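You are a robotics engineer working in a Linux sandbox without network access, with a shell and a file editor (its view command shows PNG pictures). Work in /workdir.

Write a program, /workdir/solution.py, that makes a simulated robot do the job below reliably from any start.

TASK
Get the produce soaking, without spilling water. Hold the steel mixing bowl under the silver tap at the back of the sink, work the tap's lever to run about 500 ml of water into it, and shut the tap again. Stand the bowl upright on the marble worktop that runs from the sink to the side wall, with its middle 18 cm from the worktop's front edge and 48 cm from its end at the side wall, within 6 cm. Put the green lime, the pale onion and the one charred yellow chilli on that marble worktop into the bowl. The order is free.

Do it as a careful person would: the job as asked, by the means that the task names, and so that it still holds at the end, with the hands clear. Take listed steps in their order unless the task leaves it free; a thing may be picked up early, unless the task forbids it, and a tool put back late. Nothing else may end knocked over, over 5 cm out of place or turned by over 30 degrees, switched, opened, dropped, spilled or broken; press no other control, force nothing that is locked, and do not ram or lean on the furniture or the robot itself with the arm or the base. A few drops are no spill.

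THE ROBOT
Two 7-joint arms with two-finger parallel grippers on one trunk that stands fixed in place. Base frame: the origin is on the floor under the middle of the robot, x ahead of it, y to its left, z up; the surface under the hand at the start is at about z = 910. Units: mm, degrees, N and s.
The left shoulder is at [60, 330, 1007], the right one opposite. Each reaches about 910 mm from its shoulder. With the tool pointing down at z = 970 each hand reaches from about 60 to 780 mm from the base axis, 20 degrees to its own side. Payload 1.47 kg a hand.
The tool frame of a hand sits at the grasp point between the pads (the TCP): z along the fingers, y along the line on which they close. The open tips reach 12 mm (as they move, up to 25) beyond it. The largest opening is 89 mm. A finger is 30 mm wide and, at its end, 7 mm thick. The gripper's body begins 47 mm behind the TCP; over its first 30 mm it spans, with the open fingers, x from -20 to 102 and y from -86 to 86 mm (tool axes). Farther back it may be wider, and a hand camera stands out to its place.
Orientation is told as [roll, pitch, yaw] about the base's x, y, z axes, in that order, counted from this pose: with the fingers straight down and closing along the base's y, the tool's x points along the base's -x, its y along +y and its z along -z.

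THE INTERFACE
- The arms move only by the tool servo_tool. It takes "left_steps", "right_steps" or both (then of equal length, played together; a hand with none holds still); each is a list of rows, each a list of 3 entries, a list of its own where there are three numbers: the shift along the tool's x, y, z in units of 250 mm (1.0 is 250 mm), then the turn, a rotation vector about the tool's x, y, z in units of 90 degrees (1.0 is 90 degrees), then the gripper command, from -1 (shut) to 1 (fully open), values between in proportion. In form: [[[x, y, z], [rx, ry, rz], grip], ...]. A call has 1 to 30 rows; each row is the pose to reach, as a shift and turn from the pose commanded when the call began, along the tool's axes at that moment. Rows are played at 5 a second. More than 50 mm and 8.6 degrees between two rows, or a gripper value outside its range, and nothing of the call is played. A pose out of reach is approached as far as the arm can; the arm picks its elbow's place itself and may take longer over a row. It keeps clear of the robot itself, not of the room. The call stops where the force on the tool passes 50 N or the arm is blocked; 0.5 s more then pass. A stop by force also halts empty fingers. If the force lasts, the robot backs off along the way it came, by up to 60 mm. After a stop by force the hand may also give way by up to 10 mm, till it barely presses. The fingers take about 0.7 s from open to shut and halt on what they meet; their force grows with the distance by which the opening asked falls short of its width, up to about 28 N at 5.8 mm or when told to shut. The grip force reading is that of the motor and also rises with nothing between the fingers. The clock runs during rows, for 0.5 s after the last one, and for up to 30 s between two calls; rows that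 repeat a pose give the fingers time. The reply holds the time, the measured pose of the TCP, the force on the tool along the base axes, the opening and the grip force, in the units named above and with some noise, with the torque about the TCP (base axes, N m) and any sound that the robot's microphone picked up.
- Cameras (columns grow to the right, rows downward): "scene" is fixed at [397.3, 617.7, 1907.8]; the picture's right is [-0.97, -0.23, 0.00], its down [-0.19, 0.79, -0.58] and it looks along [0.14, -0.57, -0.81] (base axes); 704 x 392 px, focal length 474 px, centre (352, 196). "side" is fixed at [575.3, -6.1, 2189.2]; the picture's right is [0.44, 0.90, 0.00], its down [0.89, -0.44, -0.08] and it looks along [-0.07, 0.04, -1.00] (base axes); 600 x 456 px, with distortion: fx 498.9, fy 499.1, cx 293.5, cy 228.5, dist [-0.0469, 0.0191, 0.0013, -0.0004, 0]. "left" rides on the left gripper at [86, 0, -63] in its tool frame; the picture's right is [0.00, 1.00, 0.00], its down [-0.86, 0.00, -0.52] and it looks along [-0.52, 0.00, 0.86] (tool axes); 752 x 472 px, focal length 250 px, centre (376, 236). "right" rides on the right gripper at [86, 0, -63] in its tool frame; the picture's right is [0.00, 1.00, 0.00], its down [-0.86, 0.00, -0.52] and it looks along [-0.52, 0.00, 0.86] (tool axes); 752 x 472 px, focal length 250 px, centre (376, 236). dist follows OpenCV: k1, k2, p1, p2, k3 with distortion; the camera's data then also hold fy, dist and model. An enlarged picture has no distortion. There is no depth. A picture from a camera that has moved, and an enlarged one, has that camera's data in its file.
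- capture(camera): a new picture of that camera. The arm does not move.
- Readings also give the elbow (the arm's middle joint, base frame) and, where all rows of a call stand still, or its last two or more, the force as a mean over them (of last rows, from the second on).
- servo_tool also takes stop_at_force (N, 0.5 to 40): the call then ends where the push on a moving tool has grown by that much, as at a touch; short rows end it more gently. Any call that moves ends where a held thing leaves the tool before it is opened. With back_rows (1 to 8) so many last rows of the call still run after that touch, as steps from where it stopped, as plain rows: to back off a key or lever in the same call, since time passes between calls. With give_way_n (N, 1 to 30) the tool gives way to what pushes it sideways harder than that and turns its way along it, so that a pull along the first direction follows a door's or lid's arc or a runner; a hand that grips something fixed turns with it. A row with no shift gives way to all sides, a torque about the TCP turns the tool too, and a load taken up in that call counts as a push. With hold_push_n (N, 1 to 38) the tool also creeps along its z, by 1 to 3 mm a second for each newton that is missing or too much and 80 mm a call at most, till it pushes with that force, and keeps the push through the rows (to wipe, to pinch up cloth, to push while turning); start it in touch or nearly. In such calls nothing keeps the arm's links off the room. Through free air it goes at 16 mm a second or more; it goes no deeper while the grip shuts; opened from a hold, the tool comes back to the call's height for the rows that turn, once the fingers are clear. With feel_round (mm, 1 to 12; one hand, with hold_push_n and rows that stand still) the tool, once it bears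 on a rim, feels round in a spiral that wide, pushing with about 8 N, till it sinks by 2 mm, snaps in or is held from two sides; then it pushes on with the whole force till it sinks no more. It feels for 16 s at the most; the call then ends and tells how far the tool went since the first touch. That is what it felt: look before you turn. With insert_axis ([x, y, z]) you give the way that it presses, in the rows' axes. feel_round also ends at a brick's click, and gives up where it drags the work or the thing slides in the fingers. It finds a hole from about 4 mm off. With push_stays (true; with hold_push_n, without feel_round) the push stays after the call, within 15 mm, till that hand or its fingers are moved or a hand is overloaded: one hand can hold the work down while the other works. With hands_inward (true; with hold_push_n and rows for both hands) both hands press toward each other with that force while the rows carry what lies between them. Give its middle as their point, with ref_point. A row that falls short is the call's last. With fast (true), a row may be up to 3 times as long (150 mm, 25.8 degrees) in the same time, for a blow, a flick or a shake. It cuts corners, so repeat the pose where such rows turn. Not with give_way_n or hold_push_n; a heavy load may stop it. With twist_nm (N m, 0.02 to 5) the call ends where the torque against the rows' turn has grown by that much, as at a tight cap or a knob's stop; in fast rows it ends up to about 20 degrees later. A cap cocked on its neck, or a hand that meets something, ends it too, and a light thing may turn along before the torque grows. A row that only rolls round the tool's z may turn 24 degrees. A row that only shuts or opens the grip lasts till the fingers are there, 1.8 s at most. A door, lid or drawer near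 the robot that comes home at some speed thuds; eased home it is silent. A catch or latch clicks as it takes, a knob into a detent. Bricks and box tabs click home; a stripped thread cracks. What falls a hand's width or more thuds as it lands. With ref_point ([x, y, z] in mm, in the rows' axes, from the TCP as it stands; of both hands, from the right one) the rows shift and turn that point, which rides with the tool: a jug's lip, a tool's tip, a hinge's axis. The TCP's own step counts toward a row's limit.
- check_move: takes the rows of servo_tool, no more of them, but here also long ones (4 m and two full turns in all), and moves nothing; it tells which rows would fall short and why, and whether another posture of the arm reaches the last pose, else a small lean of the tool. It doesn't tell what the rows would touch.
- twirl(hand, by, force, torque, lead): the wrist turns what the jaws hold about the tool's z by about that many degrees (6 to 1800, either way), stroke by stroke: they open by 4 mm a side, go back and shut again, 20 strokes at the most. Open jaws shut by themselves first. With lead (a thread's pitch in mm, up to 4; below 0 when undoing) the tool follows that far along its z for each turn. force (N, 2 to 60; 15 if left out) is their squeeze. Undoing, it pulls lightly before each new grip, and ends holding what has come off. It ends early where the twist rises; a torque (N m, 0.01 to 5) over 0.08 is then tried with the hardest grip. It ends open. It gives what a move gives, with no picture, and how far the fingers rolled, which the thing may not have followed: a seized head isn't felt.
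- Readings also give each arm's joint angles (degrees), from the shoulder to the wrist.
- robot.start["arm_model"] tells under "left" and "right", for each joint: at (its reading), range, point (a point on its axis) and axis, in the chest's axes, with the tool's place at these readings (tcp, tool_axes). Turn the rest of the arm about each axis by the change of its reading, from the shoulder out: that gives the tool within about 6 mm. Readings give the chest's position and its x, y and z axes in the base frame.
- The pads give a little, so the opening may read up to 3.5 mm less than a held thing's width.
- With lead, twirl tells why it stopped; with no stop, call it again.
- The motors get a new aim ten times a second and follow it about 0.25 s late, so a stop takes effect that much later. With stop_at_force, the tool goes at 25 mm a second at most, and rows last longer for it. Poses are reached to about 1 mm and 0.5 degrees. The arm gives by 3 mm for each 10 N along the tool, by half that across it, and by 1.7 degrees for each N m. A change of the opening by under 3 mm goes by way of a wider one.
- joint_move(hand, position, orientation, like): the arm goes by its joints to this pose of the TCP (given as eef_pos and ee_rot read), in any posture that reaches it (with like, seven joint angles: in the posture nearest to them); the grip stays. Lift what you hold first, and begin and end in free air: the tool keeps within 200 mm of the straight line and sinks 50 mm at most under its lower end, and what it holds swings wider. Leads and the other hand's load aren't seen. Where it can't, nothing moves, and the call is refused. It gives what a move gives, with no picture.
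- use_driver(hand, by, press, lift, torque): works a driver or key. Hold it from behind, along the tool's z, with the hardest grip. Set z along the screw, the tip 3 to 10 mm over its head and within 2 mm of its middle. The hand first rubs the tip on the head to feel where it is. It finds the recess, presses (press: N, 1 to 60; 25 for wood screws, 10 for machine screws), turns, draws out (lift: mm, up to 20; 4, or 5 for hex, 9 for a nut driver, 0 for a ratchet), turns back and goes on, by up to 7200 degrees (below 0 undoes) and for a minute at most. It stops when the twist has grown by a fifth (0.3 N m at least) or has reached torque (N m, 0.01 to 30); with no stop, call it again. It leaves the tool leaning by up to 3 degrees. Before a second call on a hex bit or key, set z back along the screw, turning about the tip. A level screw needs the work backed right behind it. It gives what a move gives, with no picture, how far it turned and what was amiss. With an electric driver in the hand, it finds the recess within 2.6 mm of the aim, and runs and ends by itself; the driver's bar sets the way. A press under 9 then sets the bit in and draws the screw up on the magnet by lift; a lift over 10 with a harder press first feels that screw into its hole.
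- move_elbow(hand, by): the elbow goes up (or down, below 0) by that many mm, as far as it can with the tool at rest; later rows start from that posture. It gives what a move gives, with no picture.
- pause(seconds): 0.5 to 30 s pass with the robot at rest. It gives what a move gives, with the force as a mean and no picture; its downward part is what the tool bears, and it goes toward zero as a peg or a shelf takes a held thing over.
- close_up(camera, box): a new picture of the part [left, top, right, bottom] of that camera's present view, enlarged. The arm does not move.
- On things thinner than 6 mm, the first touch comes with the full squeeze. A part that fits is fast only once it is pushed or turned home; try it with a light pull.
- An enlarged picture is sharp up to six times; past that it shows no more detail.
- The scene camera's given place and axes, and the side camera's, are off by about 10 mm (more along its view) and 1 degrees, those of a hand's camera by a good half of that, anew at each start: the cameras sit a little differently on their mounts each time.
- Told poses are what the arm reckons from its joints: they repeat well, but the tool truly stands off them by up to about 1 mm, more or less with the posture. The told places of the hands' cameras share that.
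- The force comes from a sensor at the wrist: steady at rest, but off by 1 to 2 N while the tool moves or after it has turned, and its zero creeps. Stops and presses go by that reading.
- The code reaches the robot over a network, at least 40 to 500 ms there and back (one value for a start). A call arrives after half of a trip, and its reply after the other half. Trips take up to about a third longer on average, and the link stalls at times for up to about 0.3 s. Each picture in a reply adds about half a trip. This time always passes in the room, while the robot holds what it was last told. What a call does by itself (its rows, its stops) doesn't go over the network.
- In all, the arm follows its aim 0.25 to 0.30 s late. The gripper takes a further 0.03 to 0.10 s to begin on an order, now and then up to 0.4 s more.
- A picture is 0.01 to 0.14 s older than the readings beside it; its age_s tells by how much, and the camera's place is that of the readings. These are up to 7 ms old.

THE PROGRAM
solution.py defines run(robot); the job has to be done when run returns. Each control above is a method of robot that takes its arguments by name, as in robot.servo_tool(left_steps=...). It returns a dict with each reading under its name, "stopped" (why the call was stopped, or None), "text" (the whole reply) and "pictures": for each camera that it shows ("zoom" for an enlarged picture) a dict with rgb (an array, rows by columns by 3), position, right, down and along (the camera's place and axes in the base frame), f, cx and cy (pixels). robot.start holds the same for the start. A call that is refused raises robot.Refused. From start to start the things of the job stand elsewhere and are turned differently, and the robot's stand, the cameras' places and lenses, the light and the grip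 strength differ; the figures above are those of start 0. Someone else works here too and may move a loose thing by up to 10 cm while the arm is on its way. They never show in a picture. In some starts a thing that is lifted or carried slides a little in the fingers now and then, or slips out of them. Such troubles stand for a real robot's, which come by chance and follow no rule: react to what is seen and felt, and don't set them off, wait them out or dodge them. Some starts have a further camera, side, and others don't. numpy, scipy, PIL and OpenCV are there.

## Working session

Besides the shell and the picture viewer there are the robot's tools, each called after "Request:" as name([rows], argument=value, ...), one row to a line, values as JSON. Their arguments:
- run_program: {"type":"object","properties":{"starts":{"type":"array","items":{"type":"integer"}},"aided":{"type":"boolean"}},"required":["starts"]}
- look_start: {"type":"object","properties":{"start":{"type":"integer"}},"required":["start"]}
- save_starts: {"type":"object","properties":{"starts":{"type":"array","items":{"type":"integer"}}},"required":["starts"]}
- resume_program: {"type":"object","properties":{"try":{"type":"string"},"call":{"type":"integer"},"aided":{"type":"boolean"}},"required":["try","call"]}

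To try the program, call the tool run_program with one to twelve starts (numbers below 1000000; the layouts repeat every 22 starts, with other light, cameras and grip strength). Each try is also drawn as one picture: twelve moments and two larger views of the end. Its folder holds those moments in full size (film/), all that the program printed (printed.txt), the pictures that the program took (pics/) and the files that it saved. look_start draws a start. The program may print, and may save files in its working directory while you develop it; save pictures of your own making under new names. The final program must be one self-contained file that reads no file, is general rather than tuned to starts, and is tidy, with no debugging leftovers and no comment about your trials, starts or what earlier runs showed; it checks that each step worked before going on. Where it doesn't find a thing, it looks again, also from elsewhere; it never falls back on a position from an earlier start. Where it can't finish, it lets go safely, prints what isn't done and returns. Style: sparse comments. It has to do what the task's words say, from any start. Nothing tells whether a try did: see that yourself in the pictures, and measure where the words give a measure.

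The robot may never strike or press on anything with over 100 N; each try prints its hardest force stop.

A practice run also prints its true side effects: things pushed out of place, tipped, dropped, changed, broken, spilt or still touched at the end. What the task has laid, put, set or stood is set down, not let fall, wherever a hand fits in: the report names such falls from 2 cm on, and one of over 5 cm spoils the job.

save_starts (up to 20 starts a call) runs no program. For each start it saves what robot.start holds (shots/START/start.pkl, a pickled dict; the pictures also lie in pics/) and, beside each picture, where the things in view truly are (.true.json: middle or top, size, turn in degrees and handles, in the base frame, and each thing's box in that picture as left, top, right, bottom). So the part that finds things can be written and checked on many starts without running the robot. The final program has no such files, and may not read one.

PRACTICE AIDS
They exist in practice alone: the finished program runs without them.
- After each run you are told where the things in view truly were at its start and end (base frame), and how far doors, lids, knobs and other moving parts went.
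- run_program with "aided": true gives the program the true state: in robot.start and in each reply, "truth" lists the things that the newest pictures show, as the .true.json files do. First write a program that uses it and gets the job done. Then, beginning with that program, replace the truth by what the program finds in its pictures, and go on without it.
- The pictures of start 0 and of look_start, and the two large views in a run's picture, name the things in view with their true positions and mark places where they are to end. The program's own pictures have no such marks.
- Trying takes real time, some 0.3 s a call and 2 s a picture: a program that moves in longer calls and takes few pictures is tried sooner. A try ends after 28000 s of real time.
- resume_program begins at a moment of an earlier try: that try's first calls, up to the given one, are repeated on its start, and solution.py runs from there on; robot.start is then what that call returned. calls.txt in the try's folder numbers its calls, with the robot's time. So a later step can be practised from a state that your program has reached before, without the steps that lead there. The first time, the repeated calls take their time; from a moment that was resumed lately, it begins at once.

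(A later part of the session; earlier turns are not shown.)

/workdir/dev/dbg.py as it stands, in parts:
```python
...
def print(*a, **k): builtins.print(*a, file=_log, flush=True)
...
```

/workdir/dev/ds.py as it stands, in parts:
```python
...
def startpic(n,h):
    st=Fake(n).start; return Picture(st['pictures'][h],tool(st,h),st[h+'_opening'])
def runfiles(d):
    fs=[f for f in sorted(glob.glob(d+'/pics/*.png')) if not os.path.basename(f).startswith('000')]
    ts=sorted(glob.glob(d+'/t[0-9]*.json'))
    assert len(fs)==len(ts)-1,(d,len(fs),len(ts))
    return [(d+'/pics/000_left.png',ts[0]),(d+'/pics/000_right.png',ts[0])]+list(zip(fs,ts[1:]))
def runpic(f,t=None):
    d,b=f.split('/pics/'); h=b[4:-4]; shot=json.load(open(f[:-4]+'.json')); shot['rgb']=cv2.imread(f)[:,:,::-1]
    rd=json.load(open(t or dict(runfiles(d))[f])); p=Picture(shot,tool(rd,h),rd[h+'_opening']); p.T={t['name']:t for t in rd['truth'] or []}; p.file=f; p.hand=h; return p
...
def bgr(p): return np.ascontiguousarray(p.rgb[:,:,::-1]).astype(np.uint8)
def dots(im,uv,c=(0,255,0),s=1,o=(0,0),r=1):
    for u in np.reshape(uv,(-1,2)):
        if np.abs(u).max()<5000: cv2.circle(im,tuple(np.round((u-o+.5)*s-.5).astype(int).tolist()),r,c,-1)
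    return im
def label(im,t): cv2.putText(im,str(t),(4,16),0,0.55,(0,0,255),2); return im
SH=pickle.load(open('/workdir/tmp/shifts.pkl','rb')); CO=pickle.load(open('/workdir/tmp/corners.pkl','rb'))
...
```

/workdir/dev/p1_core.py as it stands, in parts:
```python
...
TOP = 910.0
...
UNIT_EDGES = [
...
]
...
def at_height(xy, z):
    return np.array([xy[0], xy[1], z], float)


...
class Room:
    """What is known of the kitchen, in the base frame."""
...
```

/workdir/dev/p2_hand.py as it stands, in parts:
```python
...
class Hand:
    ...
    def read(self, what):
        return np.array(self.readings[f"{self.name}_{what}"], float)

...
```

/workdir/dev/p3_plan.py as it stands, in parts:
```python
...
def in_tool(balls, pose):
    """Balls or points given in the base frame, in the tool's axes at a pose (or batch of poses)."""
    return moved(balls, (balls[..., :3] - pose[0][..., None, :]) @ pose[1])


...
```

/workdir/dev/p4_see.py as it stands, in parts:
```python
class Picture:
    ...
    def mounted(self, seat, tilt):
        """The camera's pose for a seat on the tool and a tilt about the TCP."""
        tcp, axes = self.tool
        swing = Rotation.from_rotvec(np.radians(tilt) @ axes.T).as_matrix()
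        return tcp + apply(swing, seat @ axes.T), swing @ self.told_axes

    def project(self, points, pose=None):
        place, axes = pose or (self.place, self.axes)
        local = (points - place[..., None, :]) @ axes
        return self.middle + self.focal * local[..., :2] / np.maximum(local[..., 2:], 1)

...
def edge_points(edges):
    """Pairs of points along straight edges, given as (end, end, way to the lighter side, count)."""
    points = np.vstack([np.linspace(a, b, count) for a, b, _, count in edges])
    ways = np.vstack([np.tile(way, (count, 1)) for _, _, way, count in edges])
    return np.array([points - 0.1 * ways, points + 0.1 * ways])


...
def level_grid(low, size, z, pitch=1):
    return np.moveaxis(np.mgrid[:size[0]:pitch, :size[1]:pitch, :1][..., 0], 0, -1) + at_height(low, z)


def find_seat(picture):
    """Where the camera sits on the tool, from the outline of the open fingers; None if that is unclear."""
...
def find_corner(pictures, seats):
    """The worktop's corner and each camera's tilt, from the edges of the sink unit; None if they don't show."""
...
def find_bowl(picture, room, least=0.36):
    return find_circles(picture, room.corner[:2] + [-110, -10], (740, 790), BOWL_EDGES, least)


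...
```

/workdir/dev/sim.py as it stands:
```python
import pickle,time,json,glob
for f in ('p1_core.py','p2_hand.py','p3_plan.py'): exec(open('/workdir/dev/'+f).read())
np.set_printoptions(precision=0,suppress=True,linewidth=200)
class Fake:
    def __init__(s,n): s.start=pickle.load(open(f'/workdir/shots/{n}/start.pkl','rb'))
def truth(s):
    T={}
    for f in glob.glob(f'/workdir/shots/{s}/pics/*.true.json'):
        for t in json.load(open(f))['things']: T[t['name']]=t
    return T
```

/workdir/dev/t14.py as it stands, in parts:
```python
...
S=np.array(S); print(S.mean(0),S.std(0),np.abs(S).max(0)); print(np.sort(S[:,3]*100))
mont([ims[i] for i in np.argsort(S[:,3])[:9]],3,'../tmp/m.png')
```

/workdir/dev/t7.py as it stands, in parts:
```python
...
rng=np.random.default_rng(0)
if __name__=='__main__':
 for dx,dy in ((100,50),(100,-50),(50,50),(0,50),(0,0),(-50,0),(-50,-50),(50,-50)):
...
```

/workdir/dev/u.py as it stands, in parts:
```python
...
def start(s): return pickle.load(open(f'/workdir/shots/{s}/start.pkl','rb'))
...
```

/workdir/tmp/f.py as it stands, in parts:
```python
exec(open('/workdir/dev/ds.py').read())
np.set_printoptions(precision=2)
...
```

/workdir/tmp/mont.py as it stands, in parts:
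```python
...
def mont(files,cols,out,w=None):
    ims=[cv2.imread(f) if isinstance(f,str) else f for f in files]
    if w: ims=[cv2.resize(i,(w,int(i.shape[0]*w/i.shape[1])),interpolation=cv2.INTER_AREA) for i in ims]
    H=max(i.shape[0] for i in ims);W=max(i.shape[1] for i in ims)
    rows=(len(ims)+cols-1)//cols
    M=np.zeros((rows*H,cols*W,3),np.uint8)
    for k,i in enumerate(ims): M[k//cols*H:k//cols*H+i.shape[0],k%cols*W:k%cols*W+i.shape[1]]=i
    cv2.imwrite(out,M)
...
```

Request:
run_program(starts=[41,44,47,49])

```text
start 41: the program ran to its end; ended at 257 s after 123 calls; force stops 0; side effects: none; picture: runs/017_start41/film.png
truly, at the start (base frame, mm): steel mixing bowl middle [594.0, -80.0, 972.0], turned -90.0 degrees; sink unit worktop top [685.0, -270.0, 910.0], turned -90.0 degrees; roasted chilli middle [421.0, -476.0, 920.0], turned -76.0 degrees; lime middle [487.0, -273.0, 934.0]; onion middle [552.0, -369.0, 949.0], turned 51.0 degrees
truly, at the end (base frame, mm): steel mixing bowl middle [554.0, -93.0, 972.0], turned -61.0 degrees; sink unit worktop top [685.0, -270.0, 910.0], turned -90.0 degrees; lime middle [513.0, -77.0, 939.0]; onion middle [565.0, -57.0, 955.0], turned -27.0 degrees; sponge middle [580.0, 650.0, 926.0]
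truly, parts that move: tap lever turns from 0 (shut) to 40 (open) degrees: 0 at the start, 0 to 15.8 on the way, 0 at the end; tap spout turns from 0 (shut) to 60 (open) degrees: 0 at the start, 0 to 0 on the way, 0 at the end; sink unit cupboard door turns from 0 (shut) to 94 (open) degrees: 0 at the start, 0 to 0 on the way, 0 at the end

start 44: the program ran to its end; ended at 263 s after 114 calls; force stops 0; side effects: none; picture: runs/017_start44/film.png
truly, at the start (base frame, mm): steel mixing bowl middle [541.0, -62.0, 972.0], turned 8.0 degrees; sink unit worktop top [585.0, -270.0, 910.0], turned -90.0 degrees; roasted chilli middle [355.0, -305.0, 920.0], turned 103.0 degrees; lime middle [686.0, -413.0, 934.0]; onion middle [708.0, -298.0, 949.0], turned 102.0 degrees
truly, at the end (base frame, mm): steel mixing bowl middle [457.0, -93.0, 972.0], turned 32.0 degrees; sink unit worktop top [585.0, -270.0, 910.0], turned -90.0 degrees; roasted chilli middle [424.0, -100.0, 928.0], turned -144.0 degrees; lime middle [498.0, -80.0, 939.0]; onion middle [466.0, -127.0, 953.0], turned -139.0 degrees; sponge middle [480.0, 650.0, 926.0]; tap spout middle [747.0, 318.0, 1182.0], turned to 0.0 degrees (shut 0.0, open 60.0); dish soap block middle [650.0, 655.0, 928.0], turned -90.0 degrees; soap dish middle [650.0, 655.0, 918.0], turned -90.0 degrees
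truly, parts that move: tap spout turns from 0 (shut) to 60 (open) degrees: 0 at the start, 0 to 0 on the way, 0 at the end; tap lever turns from 0 (shut) to 40 (open) degrees: 0 at the start, 0 to 15.6 on the way, 0 at the end; sink unit cupboard door turns from 0 (shut) to 94 (open) degrees: 0 at the start, 0 to 0 on the way, 0 at the end

start 47: the program ran to its end; ended at 266 s after 122 calls; force stops 0; side effects: none; picture: runs/017_start47/film.png
truly, at the start (base frame, mm): steel mixing bowl middle [541.0, -80.0, 972.0], turned -90.0 degrees; sink unit worktop top [635.0, -270.0, 910.0], turned -90.0 degrees; roasted chilli middle [458.0, -486.0, 920.0], turned -62.0 degrees; lime middle [785.0, -230.0, 934.0]; onion middle [589.0, -437.0, 949.0], turned -118.0 degrees
truly, at the end (base frame, mm): steel mixing bowl middle [509.0, -100.0, 972.0], turned -91.0 degrees; sink unit worktop top [635.0, -270.0, 910.0], turned -90.0 degrees; roasted chilli middle [539.0, -126.0, 929.0], turned -20.0 degrees; lime middle [487.0, -136.0, 939.0]; onion middle [513.0, -67.0, 954.0], turned 163.0 degrees; sponge middle [530.0, 650.0, 926.0]; tap spout middle [797.0, 318.0, 1182.0], turned to 0.0 degrees (shut 0.0, open 60.0)
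truly, parts that move: tap spout turns from 0 (shut) to 60 (open) degrees: 0 at the start, 0 to 0 on the way, 0 at the end; tap lever turns from 0 (shut) to 40 (open) degrees: 0 at the start, 0 to 14.4 on the way, -0 at the end

start 49: the program ran to its end; ended at 261 s after 111 calls; force stops 0; side effects: none; picture: runs/017_start49/film.png
truly, at the start (base frame, mm): steel mixing bowl middle [499.0, -125.0, 972.0], turned -99.0 degrees; sink unit worktop top [635.0, -320.0, 910.0], turned -90.0 degrees; roasted chilli middle [470.0, -509.0, 920.0], turned -58.0 degrees; lime middle [748.0, -337.0, 934.0]; onion middle [839.0, -293.0, 949.0], turned -15.0 degrees
truly, at the end (base frame, mm): steel mixing bowl middle [504.0, -144.0, 972.0], turned -106.0 degrees; sink unit worktop top [635.0, -320.0, 910.0], turned -90.0 degrees; roasted chilli middle [468.0, -153.0, 928.0], turned 14.0 degrees; lime middle [545.0, -167.0, 940.0]; onion middle [523.0, -113.0, 955.0], turned -136.0 degrees; sponge middle [530.0, 600.0, 926.0]
truly, parts that move: tap spout turns from 0 (shut) to 60 (open) degrees: 0 at the start, 0 to 0 on the way, 0 at the end; tap lever turns from 0 (shut) to 40 (open) degrees: 0 at the start, 0 to 15.2 on the way, -0 at the end
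```

```bash
cd /workdir && cat > sm.sh <<'E'
for d in /workdir/runs/$1*; do echo "$(basename $d): $(grep -E '^(WATER|Setback|Not done|Giving|lever|corner)' $d/log.txt | sed -e 's/  */ /g' -e 's/corner.*\]/c/' -e 's/\(WATER [0-9]*\)\.[0-9]*/\1/' | cut -c1-130 | tr '\n' ';')"; done
E
bash sm.sh 017; cat runs/017_start41/printed.txt
```

```text
017_start41: c 0.68;lever [ 1.8 -0.2 0. ] 0.99;WATER 520;lever [-0.5 -0.5 0. ] 0.99;lever [-0.5 -0.2 0. ] 0.98;
017_start44: c 0.54;lever [-0.2 -0.2 0. ] 0.99;WATER 526;lever [ 0.2 -1.5 0. ] 0.94;lever [ 0. -1.2 0. ] 0.94;
017_start47: c 0.7;Setback: the bowl isn't where it was;lever [0.5 1.2 0. ] 0.87;WATER 503;lever [-0.2 -0.2 0. ] 0.9;lever [-0.2 -0.2 0. ] 0.9;
017_start49: c 0.69;lever [-0.2 0.8 0. ] 0.99;WATER 537;lever [0. 0.2 0. ] 0.99;lever [0. 0.5 0. ] 0.99;
```

View /workdir/runs/017_start41/film.png

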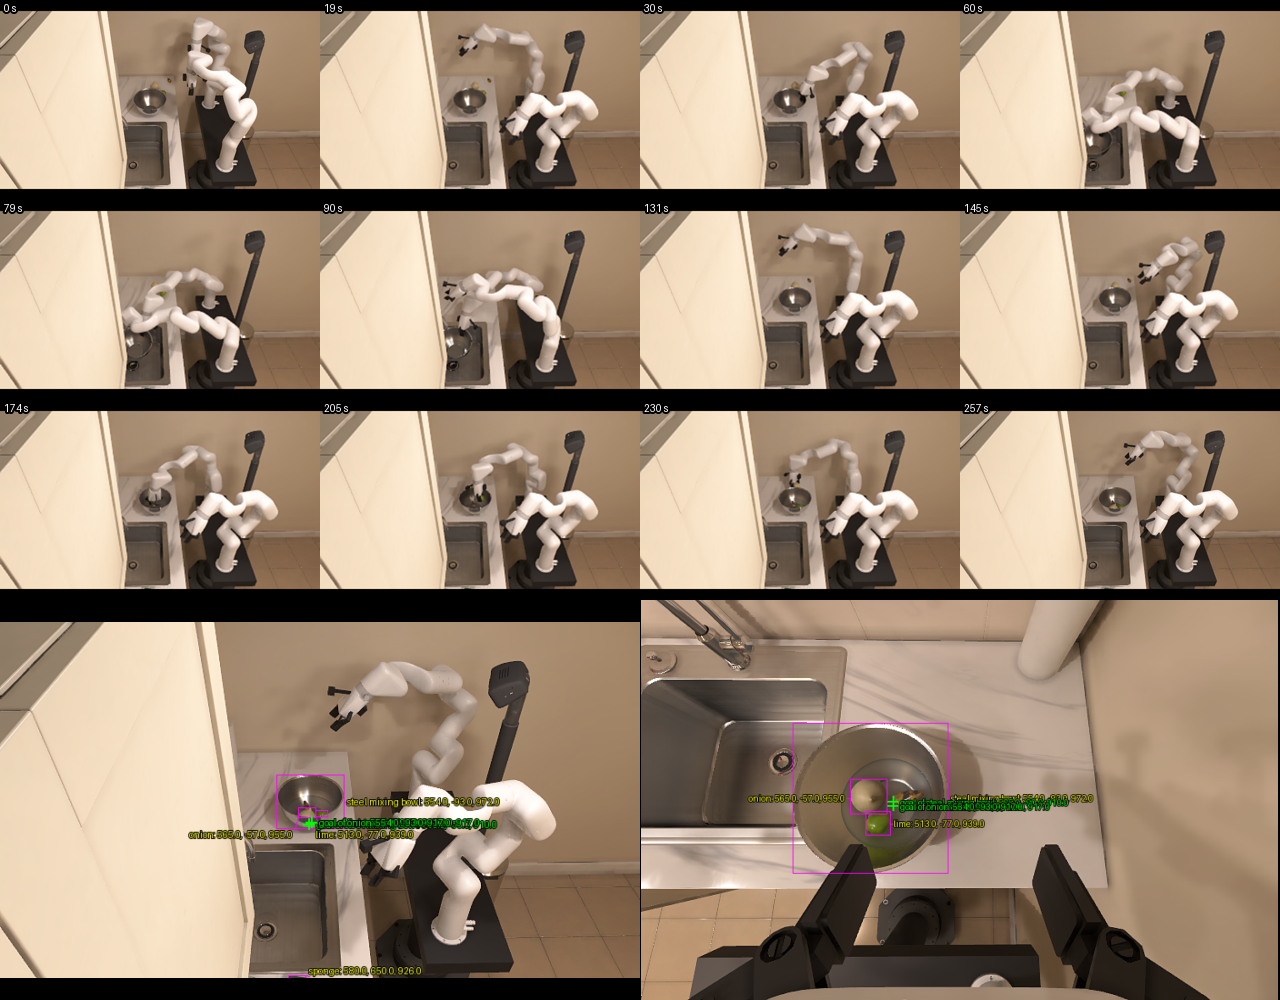

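```bash
cd /workdir && head -6 runs/017_start44/log.txt; cat > tmp/c.py <<'E'
exec(open('/workdir/dev/ds.py').read())
d='/workdir/runs/017_start44'; F=runfiles(d); P=[runpic(*F[i]) for i in (2,3)]; S=[find_seat(p) for p in P]; c,t=find_corner(P,S); ims=[]
for p,s,tl in zip(P,S,t):
    p.place,p.axes=p.mounted(s,tl); e=edge_points([(at_height(a, TOP), at_height(b, TOP), way, 10) for a, b, way in UNIT_EDGES])[0]+[*c,0]; ims.append(dots(bgr(p),p.project(e)))
mont(ims,2,'tmp/m.png')
E
python3 tmp/c.py
```

```text
 #1 capture left
 #2 capture right
seat [ 79.5  -8.7 -57.5] 0.61
seat [ 89.    2.1 -58.6] 0.6
corner [ 269.9 -570.2    0.4   -0.7    0.    -0.    -0.5   -0.6] 0.54
 #3 joint l t6.0 p [ 430  526 1205] F [-4.7, -0.8, -0.8] T [0.14, -0.63, -0.11] o 88.7 0.1 q [-26 -35  -2 123   1  57  -3] dq 1
seat [ 79.5  -8.7 -57.5] 0.61
seat [ 89.    2.1 -58.6] 0.6
corner [ 269.6 -570.     0.3   -0.7   -0.    -0.    -0.5   -0.6] 0.54
```

View /workdir/tmp/m.png

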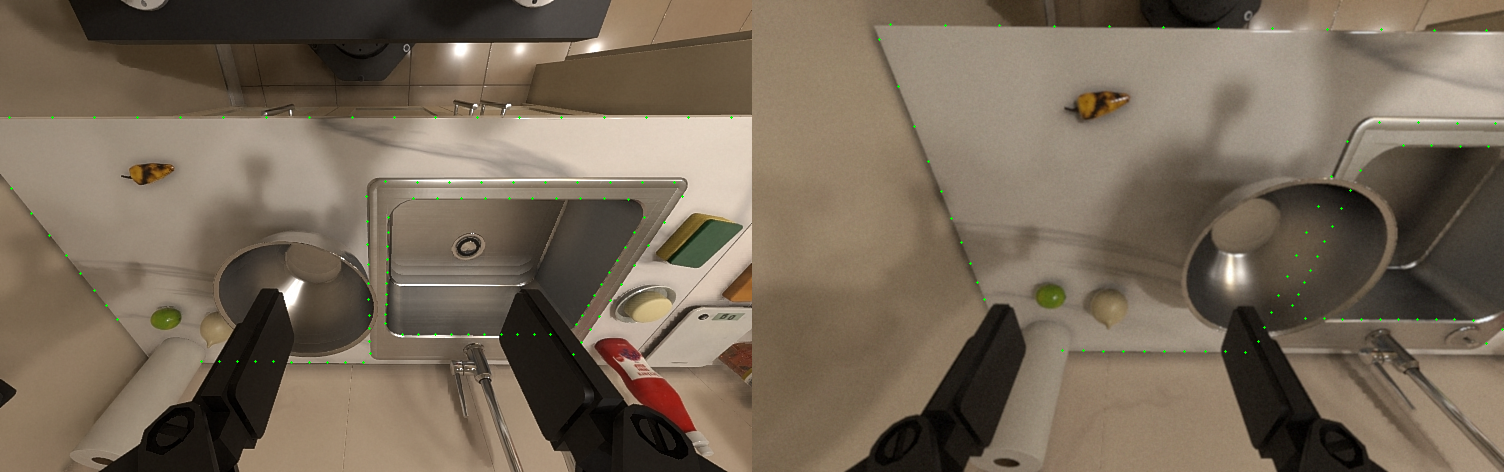

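```bash
cd /workdir && python3 - <<'E'
exec(open('/workdir/dev/ds.py').read())
A=np.array([[*Fake(n).start['left_eef_pos'],*Fake(n).start['right_eef_pos'],*Fake(n).start['right_ee_rot']] for n in range(40)]); print(np.percentile(A,[0,10,50,90,100],axis=0))
E
cat > tmp/w.py <<'E'
exec(open('/workdir/dev/ds.py').read())
import re,io,contextlib,warnings; warnings.simplefilter('ignore')
def calib(d):
    L=open(d+'/log.txt').read(); f=lambda s:np.array(s.split(),float)
    if 'seat' in L:
        c=f(re.findall(r'corner \[(.*)\]',L)[-1]); return f(re.findall(r'seat \[(.*)\]',L)[-1]),c[5:],c[:2]
    n=int(d.split('start')[1]); p=startpic(n,'right'); return in_tool(p.place,p.tool)[0]+SH[n,'right'],CO[n][1][1],CO[n][0]
def waterpic(d):
    L=open(d+'/log.txt').read()
    if 'WATER' not in L: return
    k=int(re.findall(r' #(\d+)',L[:L.rindex('WATER')])[-1]); W=float(re.findall(r'WATER (\S+)',L)[-1]); seat,tilt,c=calib(d)
    f,t=[x for x in runfiles(d) if int(x[1][-8:-5])>k and 'right' in x[0]][0]; p=runpic(f,t); p.place,p.axes=p.mounted(seat,tilt)
    with contextlib.redirect_stdout(io.StringIO()): b=find_bowl(p,Room(c))
    return (p,b,W) if b is not None else None
if __name__=='__main__':
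  ims=[]
  for d in sorted(glob.glob('/workdir/runs/01[67]*'))[:12]:
    r=waterpic(d)
    if not r: continue
    p,b,W=r; ims.append(label(cv2.remap(bgr(p),p.project(level_grid(b-110,(220,220),TOP+45,.5)).astype(np.float32),None,cv2.INTER_CUBIC),d[-7:]+' %d'%W))
  mont(ims,4,'tmp/m.png')
E
python3 tmp/w.py
```

```text
[[ 294.8   14.6 1225.2  228.  -262.1 1225.1   -0.1   -0.1   -0.1]
 [ 307.2   43.1 1225.8  263.  -243.6 1226.2   -0.1   -0.    -0.1]
 [ 376.3   80.7 1226.5  293.2 -192.5 1287.2    0.     0.     0. ]
 [ 398.1  117.8 1287.8  336.2 -145.9 1315.8    0.     0.1    0.1]
 [ 461.9  127.6 1307.5  353.1 -127.6 1327.4    0.2    0.2    0.3]]
```

View /workdir/tmp/m.png

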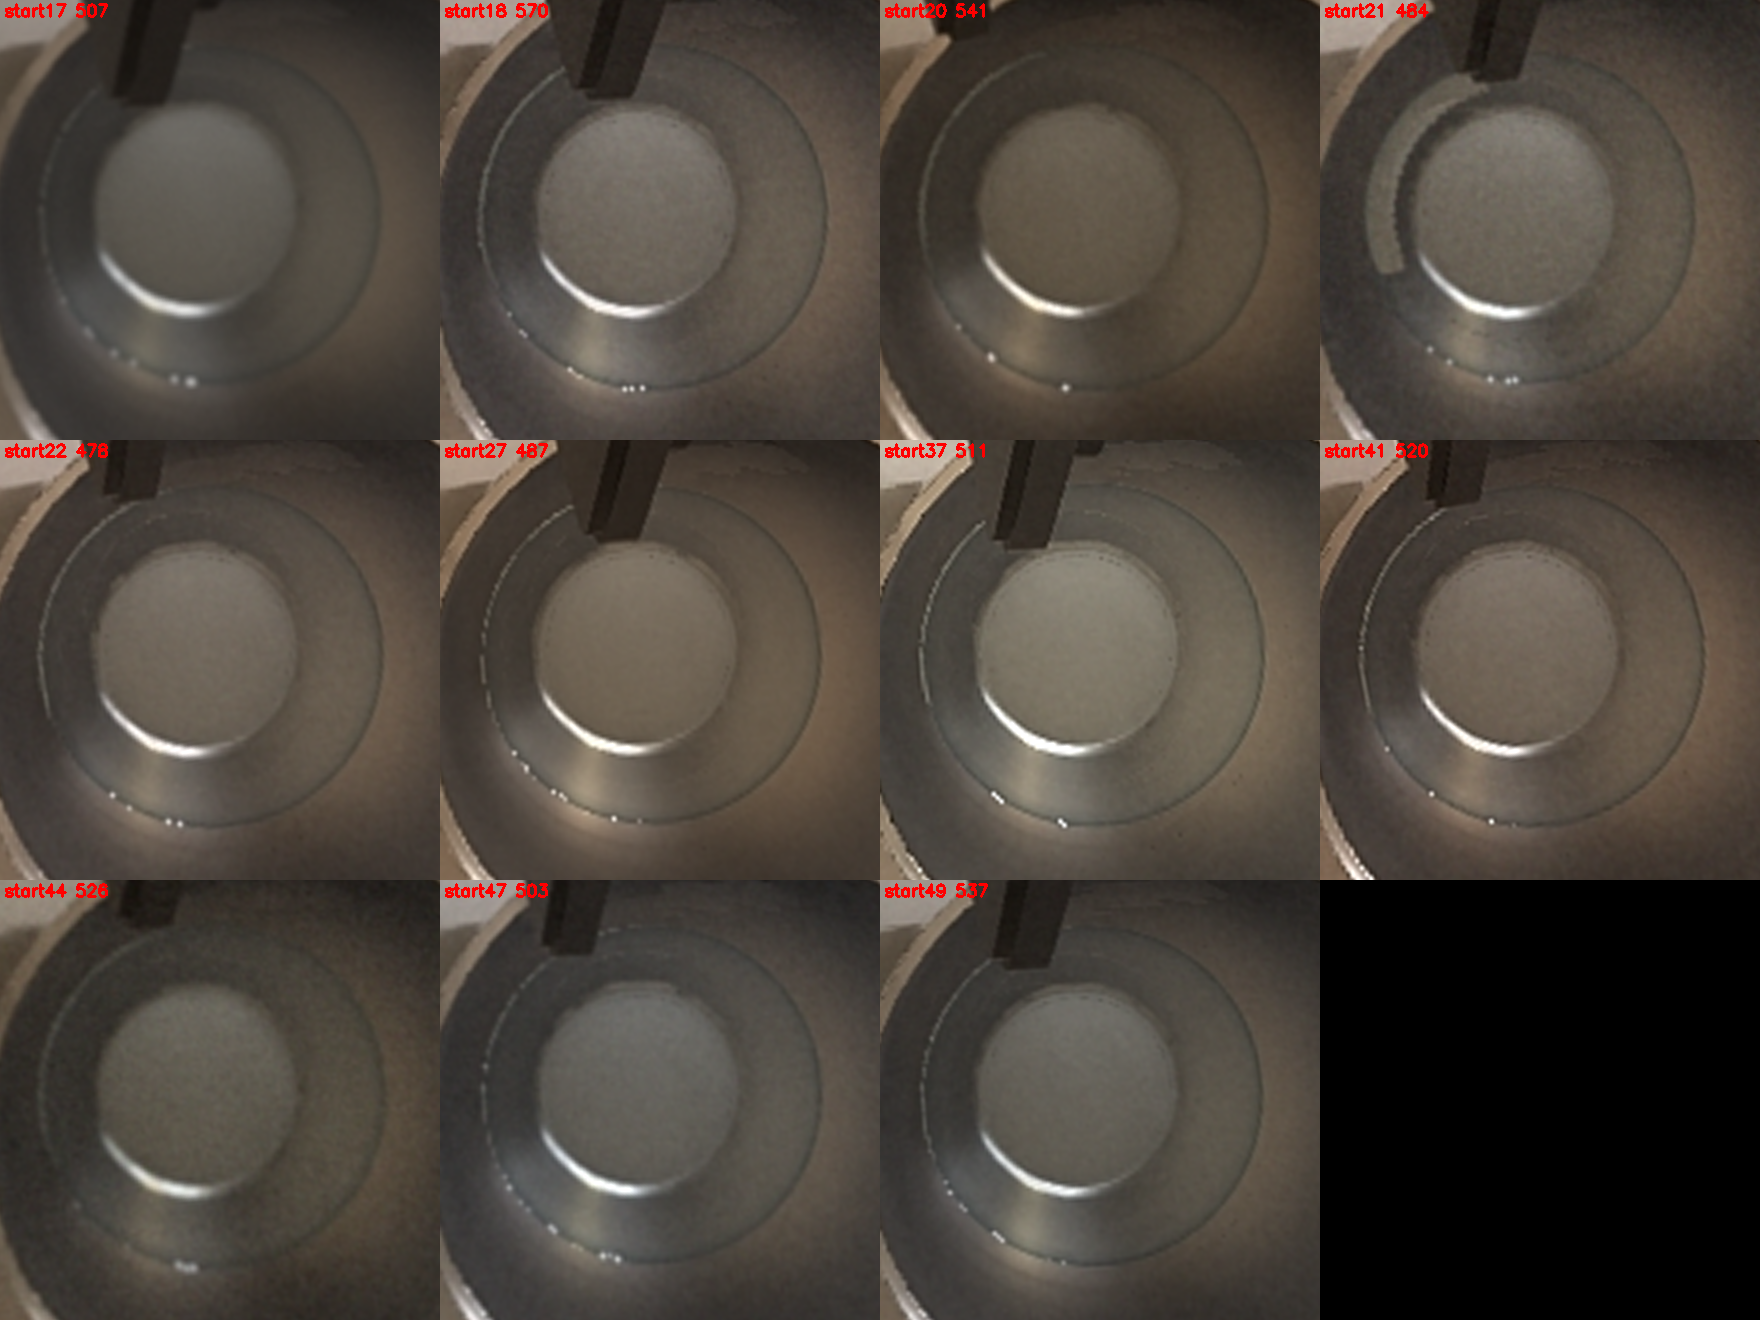

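```bash
cd /workdir; wc -l dev/p*.py; cat dev/mk.sh; cat dev/p1_core.py dev/p2_hand.py
```

```text
  287 dev/p1_core.py
  104 dev/p2_hand.py
  370 dev/p3_plan.py
  272 dev/p4_see.py
   16 dev/p4_truth.py
  380 dev/p5_job.py
 1429 total
cd /workdir/dev; cat p1_core.py p2_hand.py p3_plan.py p4_see.py dbg.py p5_job.py > ../solution.py
"""Run water into the mixing bowl, stand it on the worktop and put the produce in.

The right hand handles the bowl and the produce, the left hand works the tap.
Lengths are in mm, angles in degrees, forces in N.
"""
from collections import Counter
from contextlib import contextmanager
from functools import partial

import cv2
import numpy as np
from scipy import ndimage
from scipy.signal import fftconvolve
from scipy.spatial.transform import Rotation

EX, EY, EZ = np.eye(3)
NOTHING = np.zeros((0, 4))
TOOL_DOWN = np.diag([-1.0, 1.0, -1.0])
CAMERA_PLACE, CAMERA_TILT = np.array([86.0, 0.0, -63.0]), 31.0
EASY_POSTURE = np.array([0.0, 0, 0, 100, 0, 70, 0])
STRAIGHT_ELBOW = 25.0
WIDEST = 88.8
PARKED = np.array([-25.0, -45, 0, 125, 0, 65, 0])

# The shape of the sink unit. Its x and y count from the worktop's front corner
# at the side wall, which is found in the pictures.
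TOP = 910.0
DEPTH = 615.0
SINK_RIM = np.array([[95.0, 618.0], [605.0, 1158.0]])
BASIN = np.array([[132.0, 657.0], [498.0, 1115.0]])
BASIN_FLOOR = 735.0
DRAIN = np.array([353.0, 890.0, BASIN_FLOOR])
TAP_FOOT = np.array([555.0, 888.0, TOP])
OUTLET = np.array([365.0, 888.0, 1130.0])
LEVER_HUB = np.array([555.0, 828.0, 962.0])
LEVER_WAY = np.array([0.0, -0.058, 0.998])
LEVER_LENGTH = 104.0
# Edges that show in the pictures: end, end, way to the lighter side.
UNIT_EDGES = [
    ((6, 30), (6, 600), EX), ((6, 600), (6, 1150), EX), ((20, 10), (450, 10), EY), ((622, 150), (622, 600), -EX),
    ((104, 650), (104, 1130), -EX), ((130, 618), (580, 618), -EY), ((130, 1159), (580, 1159), EY),
    ((134, 700), (134, 1070), -EX), ((170, 657), (460, 657), -EY), ((170, 1117), (460, 1117), EY),
    ((500, 700), (500, 1070), EX),
]

ML_PER_N = 102.0
BOWL_WEIGHT = 3.3
BOWL_HEIGHT = 125.0
BOWL_LIP = 129.0
BOWL_AXES = (122.0, 137.0)
BOWL_FLOOR = TOP + 7.0
RIM = TOP + BOWL_HEIGHT
BOWL_EDGES = [(RIM - 5.5, 122.5), (RIM - 1.7, 129.3)]
ROLL_CORE, ROLL_RADIUS, ROLL_HEIGHT = 20.0, 56.0, 230.0
HALF_SIZES = {"chilli": (44.0, 16.5, 10.5), "lime": (29.0, 25.0, 24.0), "onion": (37.0, 37.0, 34.0)}
SHAPES = {"lime": ((27.5, 23.0, 23.0), 23.5), "onion": ((36.0, 36.0, 31.5), 28.5)}

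# Capsules (link, end, end, radius, balls) of the right arm standing straight up,
# from its shoulder. The left arm is its mirror image.
LINKS = [
    (1, (0, 80, 0), (0, 80, 112), 56, 3),
    (1, (0, 35, 112), (0, 0, 112), 50, 2),
    (2, (0, 0, 170), (0, 0, 260), 46, 3),
    (2, (52, 40, 293), (52, -72, 293), 49, 4),
    (3, (14, -70, 336), (-25, -64, 380), 46, 2),
    (3, (-25, -32, 380), (-25, 0, 380), 44, 2),
    (4, (-25, 0, 425), (-25, 0, 472), 44, 2),
    (4, (-25, -32, 508), (-25, -56, 550), 35, 2),
    (4, (-25, -58, 592), (-25, -58, 635), 36, 2),
    (5, (-25, -10, 635), (-101, 0, 635), 45, 3),
    (5, (-101, 0, 680), (-101, 0, 725), 42, 2),
]


class Failed(Exception):
    pass


def unit(v):
    v = np.asarray(v, float)
    return v / np.linalg.norm(v, axis=-1, keepdims=True)


def norm(v):
    return np.linalg.norm(v, axis=-1)


def turn(axis, degrees):
    return Rotation.from_rotvec(unit(axis) * np.radians(degrees)[..., None]).as_matrix()


def rotvec(matrix):
    return Rotation.from_matrix(matrix).as_rotvec()


def apply(matrix, v):
    return np.einsum("...ij,...j->...i", matrix, np.asarray(v, float))


def aim(heading, dip, roll=0.0):
    """Tool axes with the fingers along a heading, dipped below level; camera on top at roll 0."""
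    level = np.column_stack([EZ, -EY, EX])
    return turn(EZ, heading) @ turn(EY, dip) @ level @ turn(EZ, roll)


def at_height(xy, z):
    return np.array([xy[0], xy[1], z], float)


def tip_reach(opening):
    """How far the fingertips stand beyond the TCP."""
    return np.interp(opening, [0, 25, 45, 65, 78, 89], [25, 24.7, 23, 19.5, 16, 12])


def hand_balls(opening):
    """Balls (x, y, z, radius) that cover the gripper; the last eight are the pads."""
    half, tip = opening / 2, tip_reach(opening)
    balls = [(0, 0, -135, 44), (86, 0, -72, 22), (56, 0, -102, 13), (-38, 0, -100, 27)]
    for side in (-1, 1):
        balls += [(0, side * 27, -72, 28), (0, side * 18, -103, 37),
                  (0, side * (half + 9), tip - 46, 15), (0, side * (0.65 * half + 43), -52, 16)]
    for side in (-1, 1):
        balls += [(x, side * (half + 4), tip - back, 8) for x in (-8, 8) for back in (8, 25)]
    return np.array(balls, float)


def bowl_radius(depth):
    """Radius of the bowl's wall at a depth below its rim."""
    return BOWL_AXES[0] * np.sqrt(np.clip(1 - (depth / BOWL_AXES[1]) ** 2, 0, 1))


def bowl_balls():
    """Balls that cover the bowl, from the middle of its rim."""
    balls = []
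    for depth, count in ((4, 28), (50, 16), (90, 12), (115, 8)):
        a = np.linspace(0, 2 * np.pi, count, endpoint=False)
        r = bowl_radius(depth) - (4 if depth > 10 else 0)
        balls += [(r * np.cos(t), r * np.sin(t), -depth, 9) for t in a]
    return np.array(balls)


def segment_distance(points, a, b):
    t = np.clip((points - a) @ (b - a) / ((b - a) @ (b - a)), 0, 1)
    return norm(points - a - t[..., None] * (b - a))


class Kinematics:
    """One arm's joints and shape; every method takes a batch of postures."""

    def __init__(self, model, chest):
        self.at = np.array(model["at"], float)
        self.range = np.array(model["range"], float)
        self.points = np.array(model["point"]) + chest
        self.axes = unit(model["axis"])
        self.tcp = np.array(model["tcp"]) + chest
        self.tool = Rotation.from_matrix(np.array(model["tool_axes"]).T).as_matrix()
        self.shoulder = self.points[0]
        self.cross = np.array([np.cross(np.eye(3), a) for a in self.axes])
        mirror = [1, -np.sign(self.shoulder[1]), 1]
        turns, shifts = self.frames(np.zeros((1, 7)))
        link, balls = [], []
        for i, a, b, radius, count in LINKS:
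            for centre in np.linspace(a, b, count) * mirror + self.shoulder:
                link.append(i)
                balls.append([*turns[0, i].T @ (centre - shifts[0, i]), radius])
        self.link, self.link_balls = np.array(link), np.array(balls)

    def frames(self, q):
        angle = np.radians(q - self.at)[..., None, None]
        steps = np.eye(3) + np.sin(angle) * self.cross + (1 - np.cos(angle)) * (self.cross @ self.cross)
        offsets = self.points - apply(steps, self.points)
        turns, shifts = [steps[:, 0]], [offsets[:, 0]]
        for i in range(1, 7):
            shifts.append(shifts[-1] + apply(turns[-1], offsets[:, i]))
            turns.append(turns[-1] @ steps[:, i])
        return np.stack(turns, 1), np.stack(shifts, 1)

    def pose(self, q):
        turns, shifts = self.frames(q)
        return turns[:, 6] @ self.tcp + shifts[:, 6], turns[:, 6] @ self.tool

    def solve(self, position, axes, q, rounds=40):
        """Least joint motion to a pose, as the arm itself takes it; also the miss in mm."""
        q = np.array(q, float)
        for done in range(rounds + 1):
            turns, shifts = self.frames(q)
            tcp = turns[:, 6] @ self.tcp + shifts[:, 6]
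            error = np.hstack([(position - tcp) / 300, rotvec(axes @ (turns[:, 6] @ self.tool).swapaxes(1, 2))])
            miss = 300 * norm(error)
            if done == rounds or miss.max() < 0.2:
                return q, miss
            spin = apply(turns, self.axes)
            lever = tcp[:, None] - apply(turns, self.points) - shifts
            jac = np.concatenate([np.cross(spin, lever) / 300, spin], 2)
            step = np.degrees(jac @ np.linalg.solve(jac.swapaxes(1, 2) @ jac + 1e-3 * np.eye(6), error[..., None]))[..., 0]
            step *= 20 / np.maximum(20, np.abs(step).max(1, keepdims=True))
            q = np.clip(q + step, self.range[:, 0] + 4, self.range[:, 1] - 4)

    def balls(self, q, carried):
        """The balls of the links, then those that ride with the tool."""
        turns, shifts = self.frames(q)
        links = apply(turns[:, self.link], self.link_balls[:, :3]) + shifts[:, self.link]
        tool = (carried[..., :3] @ self.tool.T + self.tcp) @ turns[:, 6].swapaxes(1, 2) + shifts[:, 6, None]
        radii = [np.broadcast_to(b[..., 3:], (len(q), b.shape[-2], 1)) for b in (self.link_balls, carried)]
        return np.concatenate([np.concatenate([links, tool], 1), np.concatenate(radii, 1)], 2)

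    def self_gap(self, balls):
        """Room between the hand with its load and the upper arm."""
        count = len(self.link)
        return ball_gaps(balls[:, count - 2:], balls[:, :count][:, self.link <= 3]).min(1)


def ball_gaps(balls, others):
    a, b = balls[..., :3], others[..., :3]
    squared = (a * a).sum(-1)[..., None] + (b * b).sum(-1)[..., None, :] - 2 * a @ b.swapaxes(-1, -2)
    return (np.sqrt(np.maximum(squared, 0)) - others[..., None, :, 3]).min(-1) - balls[..., 3]


class Piece:
    """A piece of produce; its heading is that of its long axis, if it has one."""

    def __init__(self, name, xy, heading=None, floor=TOP):
        self.name, self.heading = name, heading
        self.length, self.width, self.height = HALF_SIZES[name]
        self.centre = at_height(xy, floor + self.height)

    def differs(self, other):
        turned = self.name == "chilli" and abs((self.heading - other.heading + 90) % 180 - 90) > 12
        return turned or norm(self.centre - other.centre) > 12

    def balls(self):
        if self.heading is None:
            return np.array([[*self.centre, self.length]])
        end = apply(turn(EZ, self.heading), EX) * (self.length - self.width)
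        return np.array([[*self.centre + end * share, self.width] for share in (-1, 0, 1)])


class Room:
    """What is known of the kitchen, in the base frame."""

    def __init__(self, corner):
        self.corner = at_height(corner, 0)
        self.bowl = None
        self.roll = None
        self.produce = {}

    def counter_gap(self, balls):
        p = balls[..., :3] - self.corner
        height = p[..., 2] - TOP
        inside = np.minimum(p[..., :2] - BASIN[0], BASIN[1] - p[..., :2]).min(-1)
        beside = np.maximum(inside, -p[..., 0])
        gap = np.where(beside > 0, np.hypot(beside, np.maximum(height, 0)), height)
        return np.minimum(gap, p[..., 2] - BASIN_FLOOR) - balls[..., 3]

    def fixed_gap(self, balls):
        """Room to the walls, the tap, the things beyond the sink and the robot's mast."""
        p = balls[..., :3] - self.corner
        gaps = [p[..., 1], DEPTH - p[..., 0], norm(balls[..., :2] - [-77, 0]) - 60,
                norm(np.maximum([100, SINK_RIM[1, 1] + 10, -1150] - p * [1, 1, -1], 0))]
        reach = TAP_FOOT[0] - OUTLET[0]
        arch = [at_height(TAP_FOOT, 1175) + reach / 2 * np.array([np.cos(a) - 1, 0, np.sin(a)])
                for a in np.linspace(0, np.pi, 5)]
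        pipe = [TAP_FOOT, *arch, OUTLET + 12 * EZ]
        gaps += [segment_distance(p, a, b) - 16 for a, b in zip(pipe, pipe[1:])]
        return np.min(gaps, 0) - balls[..., 3]

    def bowl_gap(self, balls):
        r = norm(balls[..., :2] - self.bowl)
        depth = TOP + BOWL_HEIGHT - balls[..., 2]
        lip = np.hypot(r - BOWL_LIP + 4, depth) - 4
        wall = np.abs(np.hypot(r / BOWL_AXES[0], depth / BOWL_AXES[1]) - 1) * 125 - 5
        return np.where(depth > 0, np.minimum(lip, wall), lip) - balls[..., 3]

    def gap(self, balls, ignore=()):
        gaps = [self.fixed_gap(balls)]
        if "counter" not in ignore:
            gaps.append(self.counter_gap(balls))
        if self.bowl is not None and "bowl" not in ignore:
            gaps.append(self.bowl_gap(balls))
        if self.roll is not None:
            out = norm(balls[..., :2] - self.roll) - ROLL_RADIUS
            above = balls[..., 2] - TOP - ROLL_HEIGHT
            gaps.append(np.where(above > 0, np.hypot(np.maximum(out, 0), above), out) - balls[..., 3])
        for name, item in self.produce.items():
            if name not in ignore:
                gaps.append(ball_gaps(balls, item.balls()))
        return np.min(gaps, 0)


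def between(a, b, shares):
    """Poses at these shares of the straight way from pose a to pose b."""
    swing = rotvec(b[1] @ a[1].swapaxes(-1, -2))
    return [(a[0] + (b[0] - a[0]) * s, Rotation.from_rotvec(swing * s).as_matrix() @ a[1]) for s in shares]


def steps_needed(a, b, mm, degrees):
    swing = np.degrees(norm(rotvec(b[1] @ a[1].swapaxes(-1, -2))))
    return int(np.ceil(max(np.max(norm(b[0] - a[0])) / mm, np.max(swing) / degrees, 1)))


def expect_clear(stopped):
    if stopped:
        raise Failed(f"a move ended early: {stopped}")


class Hand:
    """One arm: its latest readings, its commanded pose and its moves."""

    def __init__(self, robot, name, readings):
        self.robot, self.name, self.readings = robot, name, readings
        self.kin = Kinematics(robot.start["arm_model"][name], np.array(robot.start["chest position"]))
        self.target = self.pose
        self.asked = self.opening

    def read(self, what):
        return np.array(self.readings[f"{self.name}_{what}"], float)

    @property
    def pose(self):
        return self.read("eef_pos"), Rotation.from_euler("xyz", self.read("ee_rot"), degrees=True).as_matrix() @ TOOL_DOWN

    @property
    def opening(self):
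        return float(self.read("opening"))

    @property
    def q(self):
        return self.read("joint angles")

    def balls(self):
        return self.kin.balls(self.q[None], hand_balls(self.opening))[0]

    def pose_at(self, q):
        place, axes = self.kin.pose(q[None])
        return place[0], axes[0]

    def stands_like(self, q):
        here, there = self.kin.balls(np.array([self.q, q]), NOTHING)[:, self.kin.link > 1]
        return norm(here - there).max() < 25

    def play(self, poses, opening=None, **options):
        """Play poses as rows; returns why the arm stopped, or None."""
        openings = np.broadcast_to(self.asked if opening is None else opening, len(poses))
        self.asked = openings[-1]
        grips = np.clip(openings / 44.4 - 1, -1, 1).tolist()
        for first in range(0, len(poses), 30):
            chunk = poses[first:first + 30]
            place, axes = self.target
            rows = [[(axes.T @ (p - place) / 250).tolist(), (np.degrees(rotvec(axes.T @ r)) / 90).tolist(), grip]
                    for (p, r), grip in zip(chunk, grips[first:])]
            reply = self.robot.servo_tool(**{f"{self.name}_steps": rows}, **options)
            self.readings.update(reply)
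            short = "out of reach" in reply["text"]
            if reply["stopped"] or short:
                self.target = self.pose
                return reply["stopped"] or "out of reach"
            self.target = chunk[-1]
        return None

    def move(self, place, axes=None, opening=None, speed=200.0, spin=35.0, **options):
        """Go straight to a pose, easing in and out; speed and spin are the highest per second."""
        goal = (np.asarray(place, float), self.target[1] if axes is None else axes)
        count = steps_needed(self.target, goal, speed / 5 / 1.25, spin / 5 / 1.25)
        t = (np.arange(count) + 0.5) / count
        pace = np.cumsum(np.minimum(np.minimum(t, 1 - t), 0.2))
        return self.play(between(self.target, goal, pace / pace[-1]), opening, **options)

    def shift(self, by, **options):
        return self.move(self.target[0] + by, **options)

    def grip(self, *openings):
        self.play([self.target] * len(openings), openings)
        return self.opening

    def swing(self, q):
        """Go by the joints; returns whether the arm took that posture."""
        place, axes = self.pose_at(q)
        angles = Rotation.from_matrix(axes @ TOOL_DOWN).as_euler("xyz", degrees=True)
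        try:
            reply = self.robot.joint_move(hand=self.name, position=place.tolist(), orientation=angles.tolist(), like=q.tolist())
        except self.robot.Refused:
            return False
        self.readings.update(reply)
        self.target = self.pose
        expect_clear(reply["stopped"])
        return self.stands_like(q)

    def rest(self, seconds=0.6):
        """The mean force on the tool while it stands still."""
        self.readings.update(self.robot.pause(seconds=seconds))
        return self.read("mean force")
```

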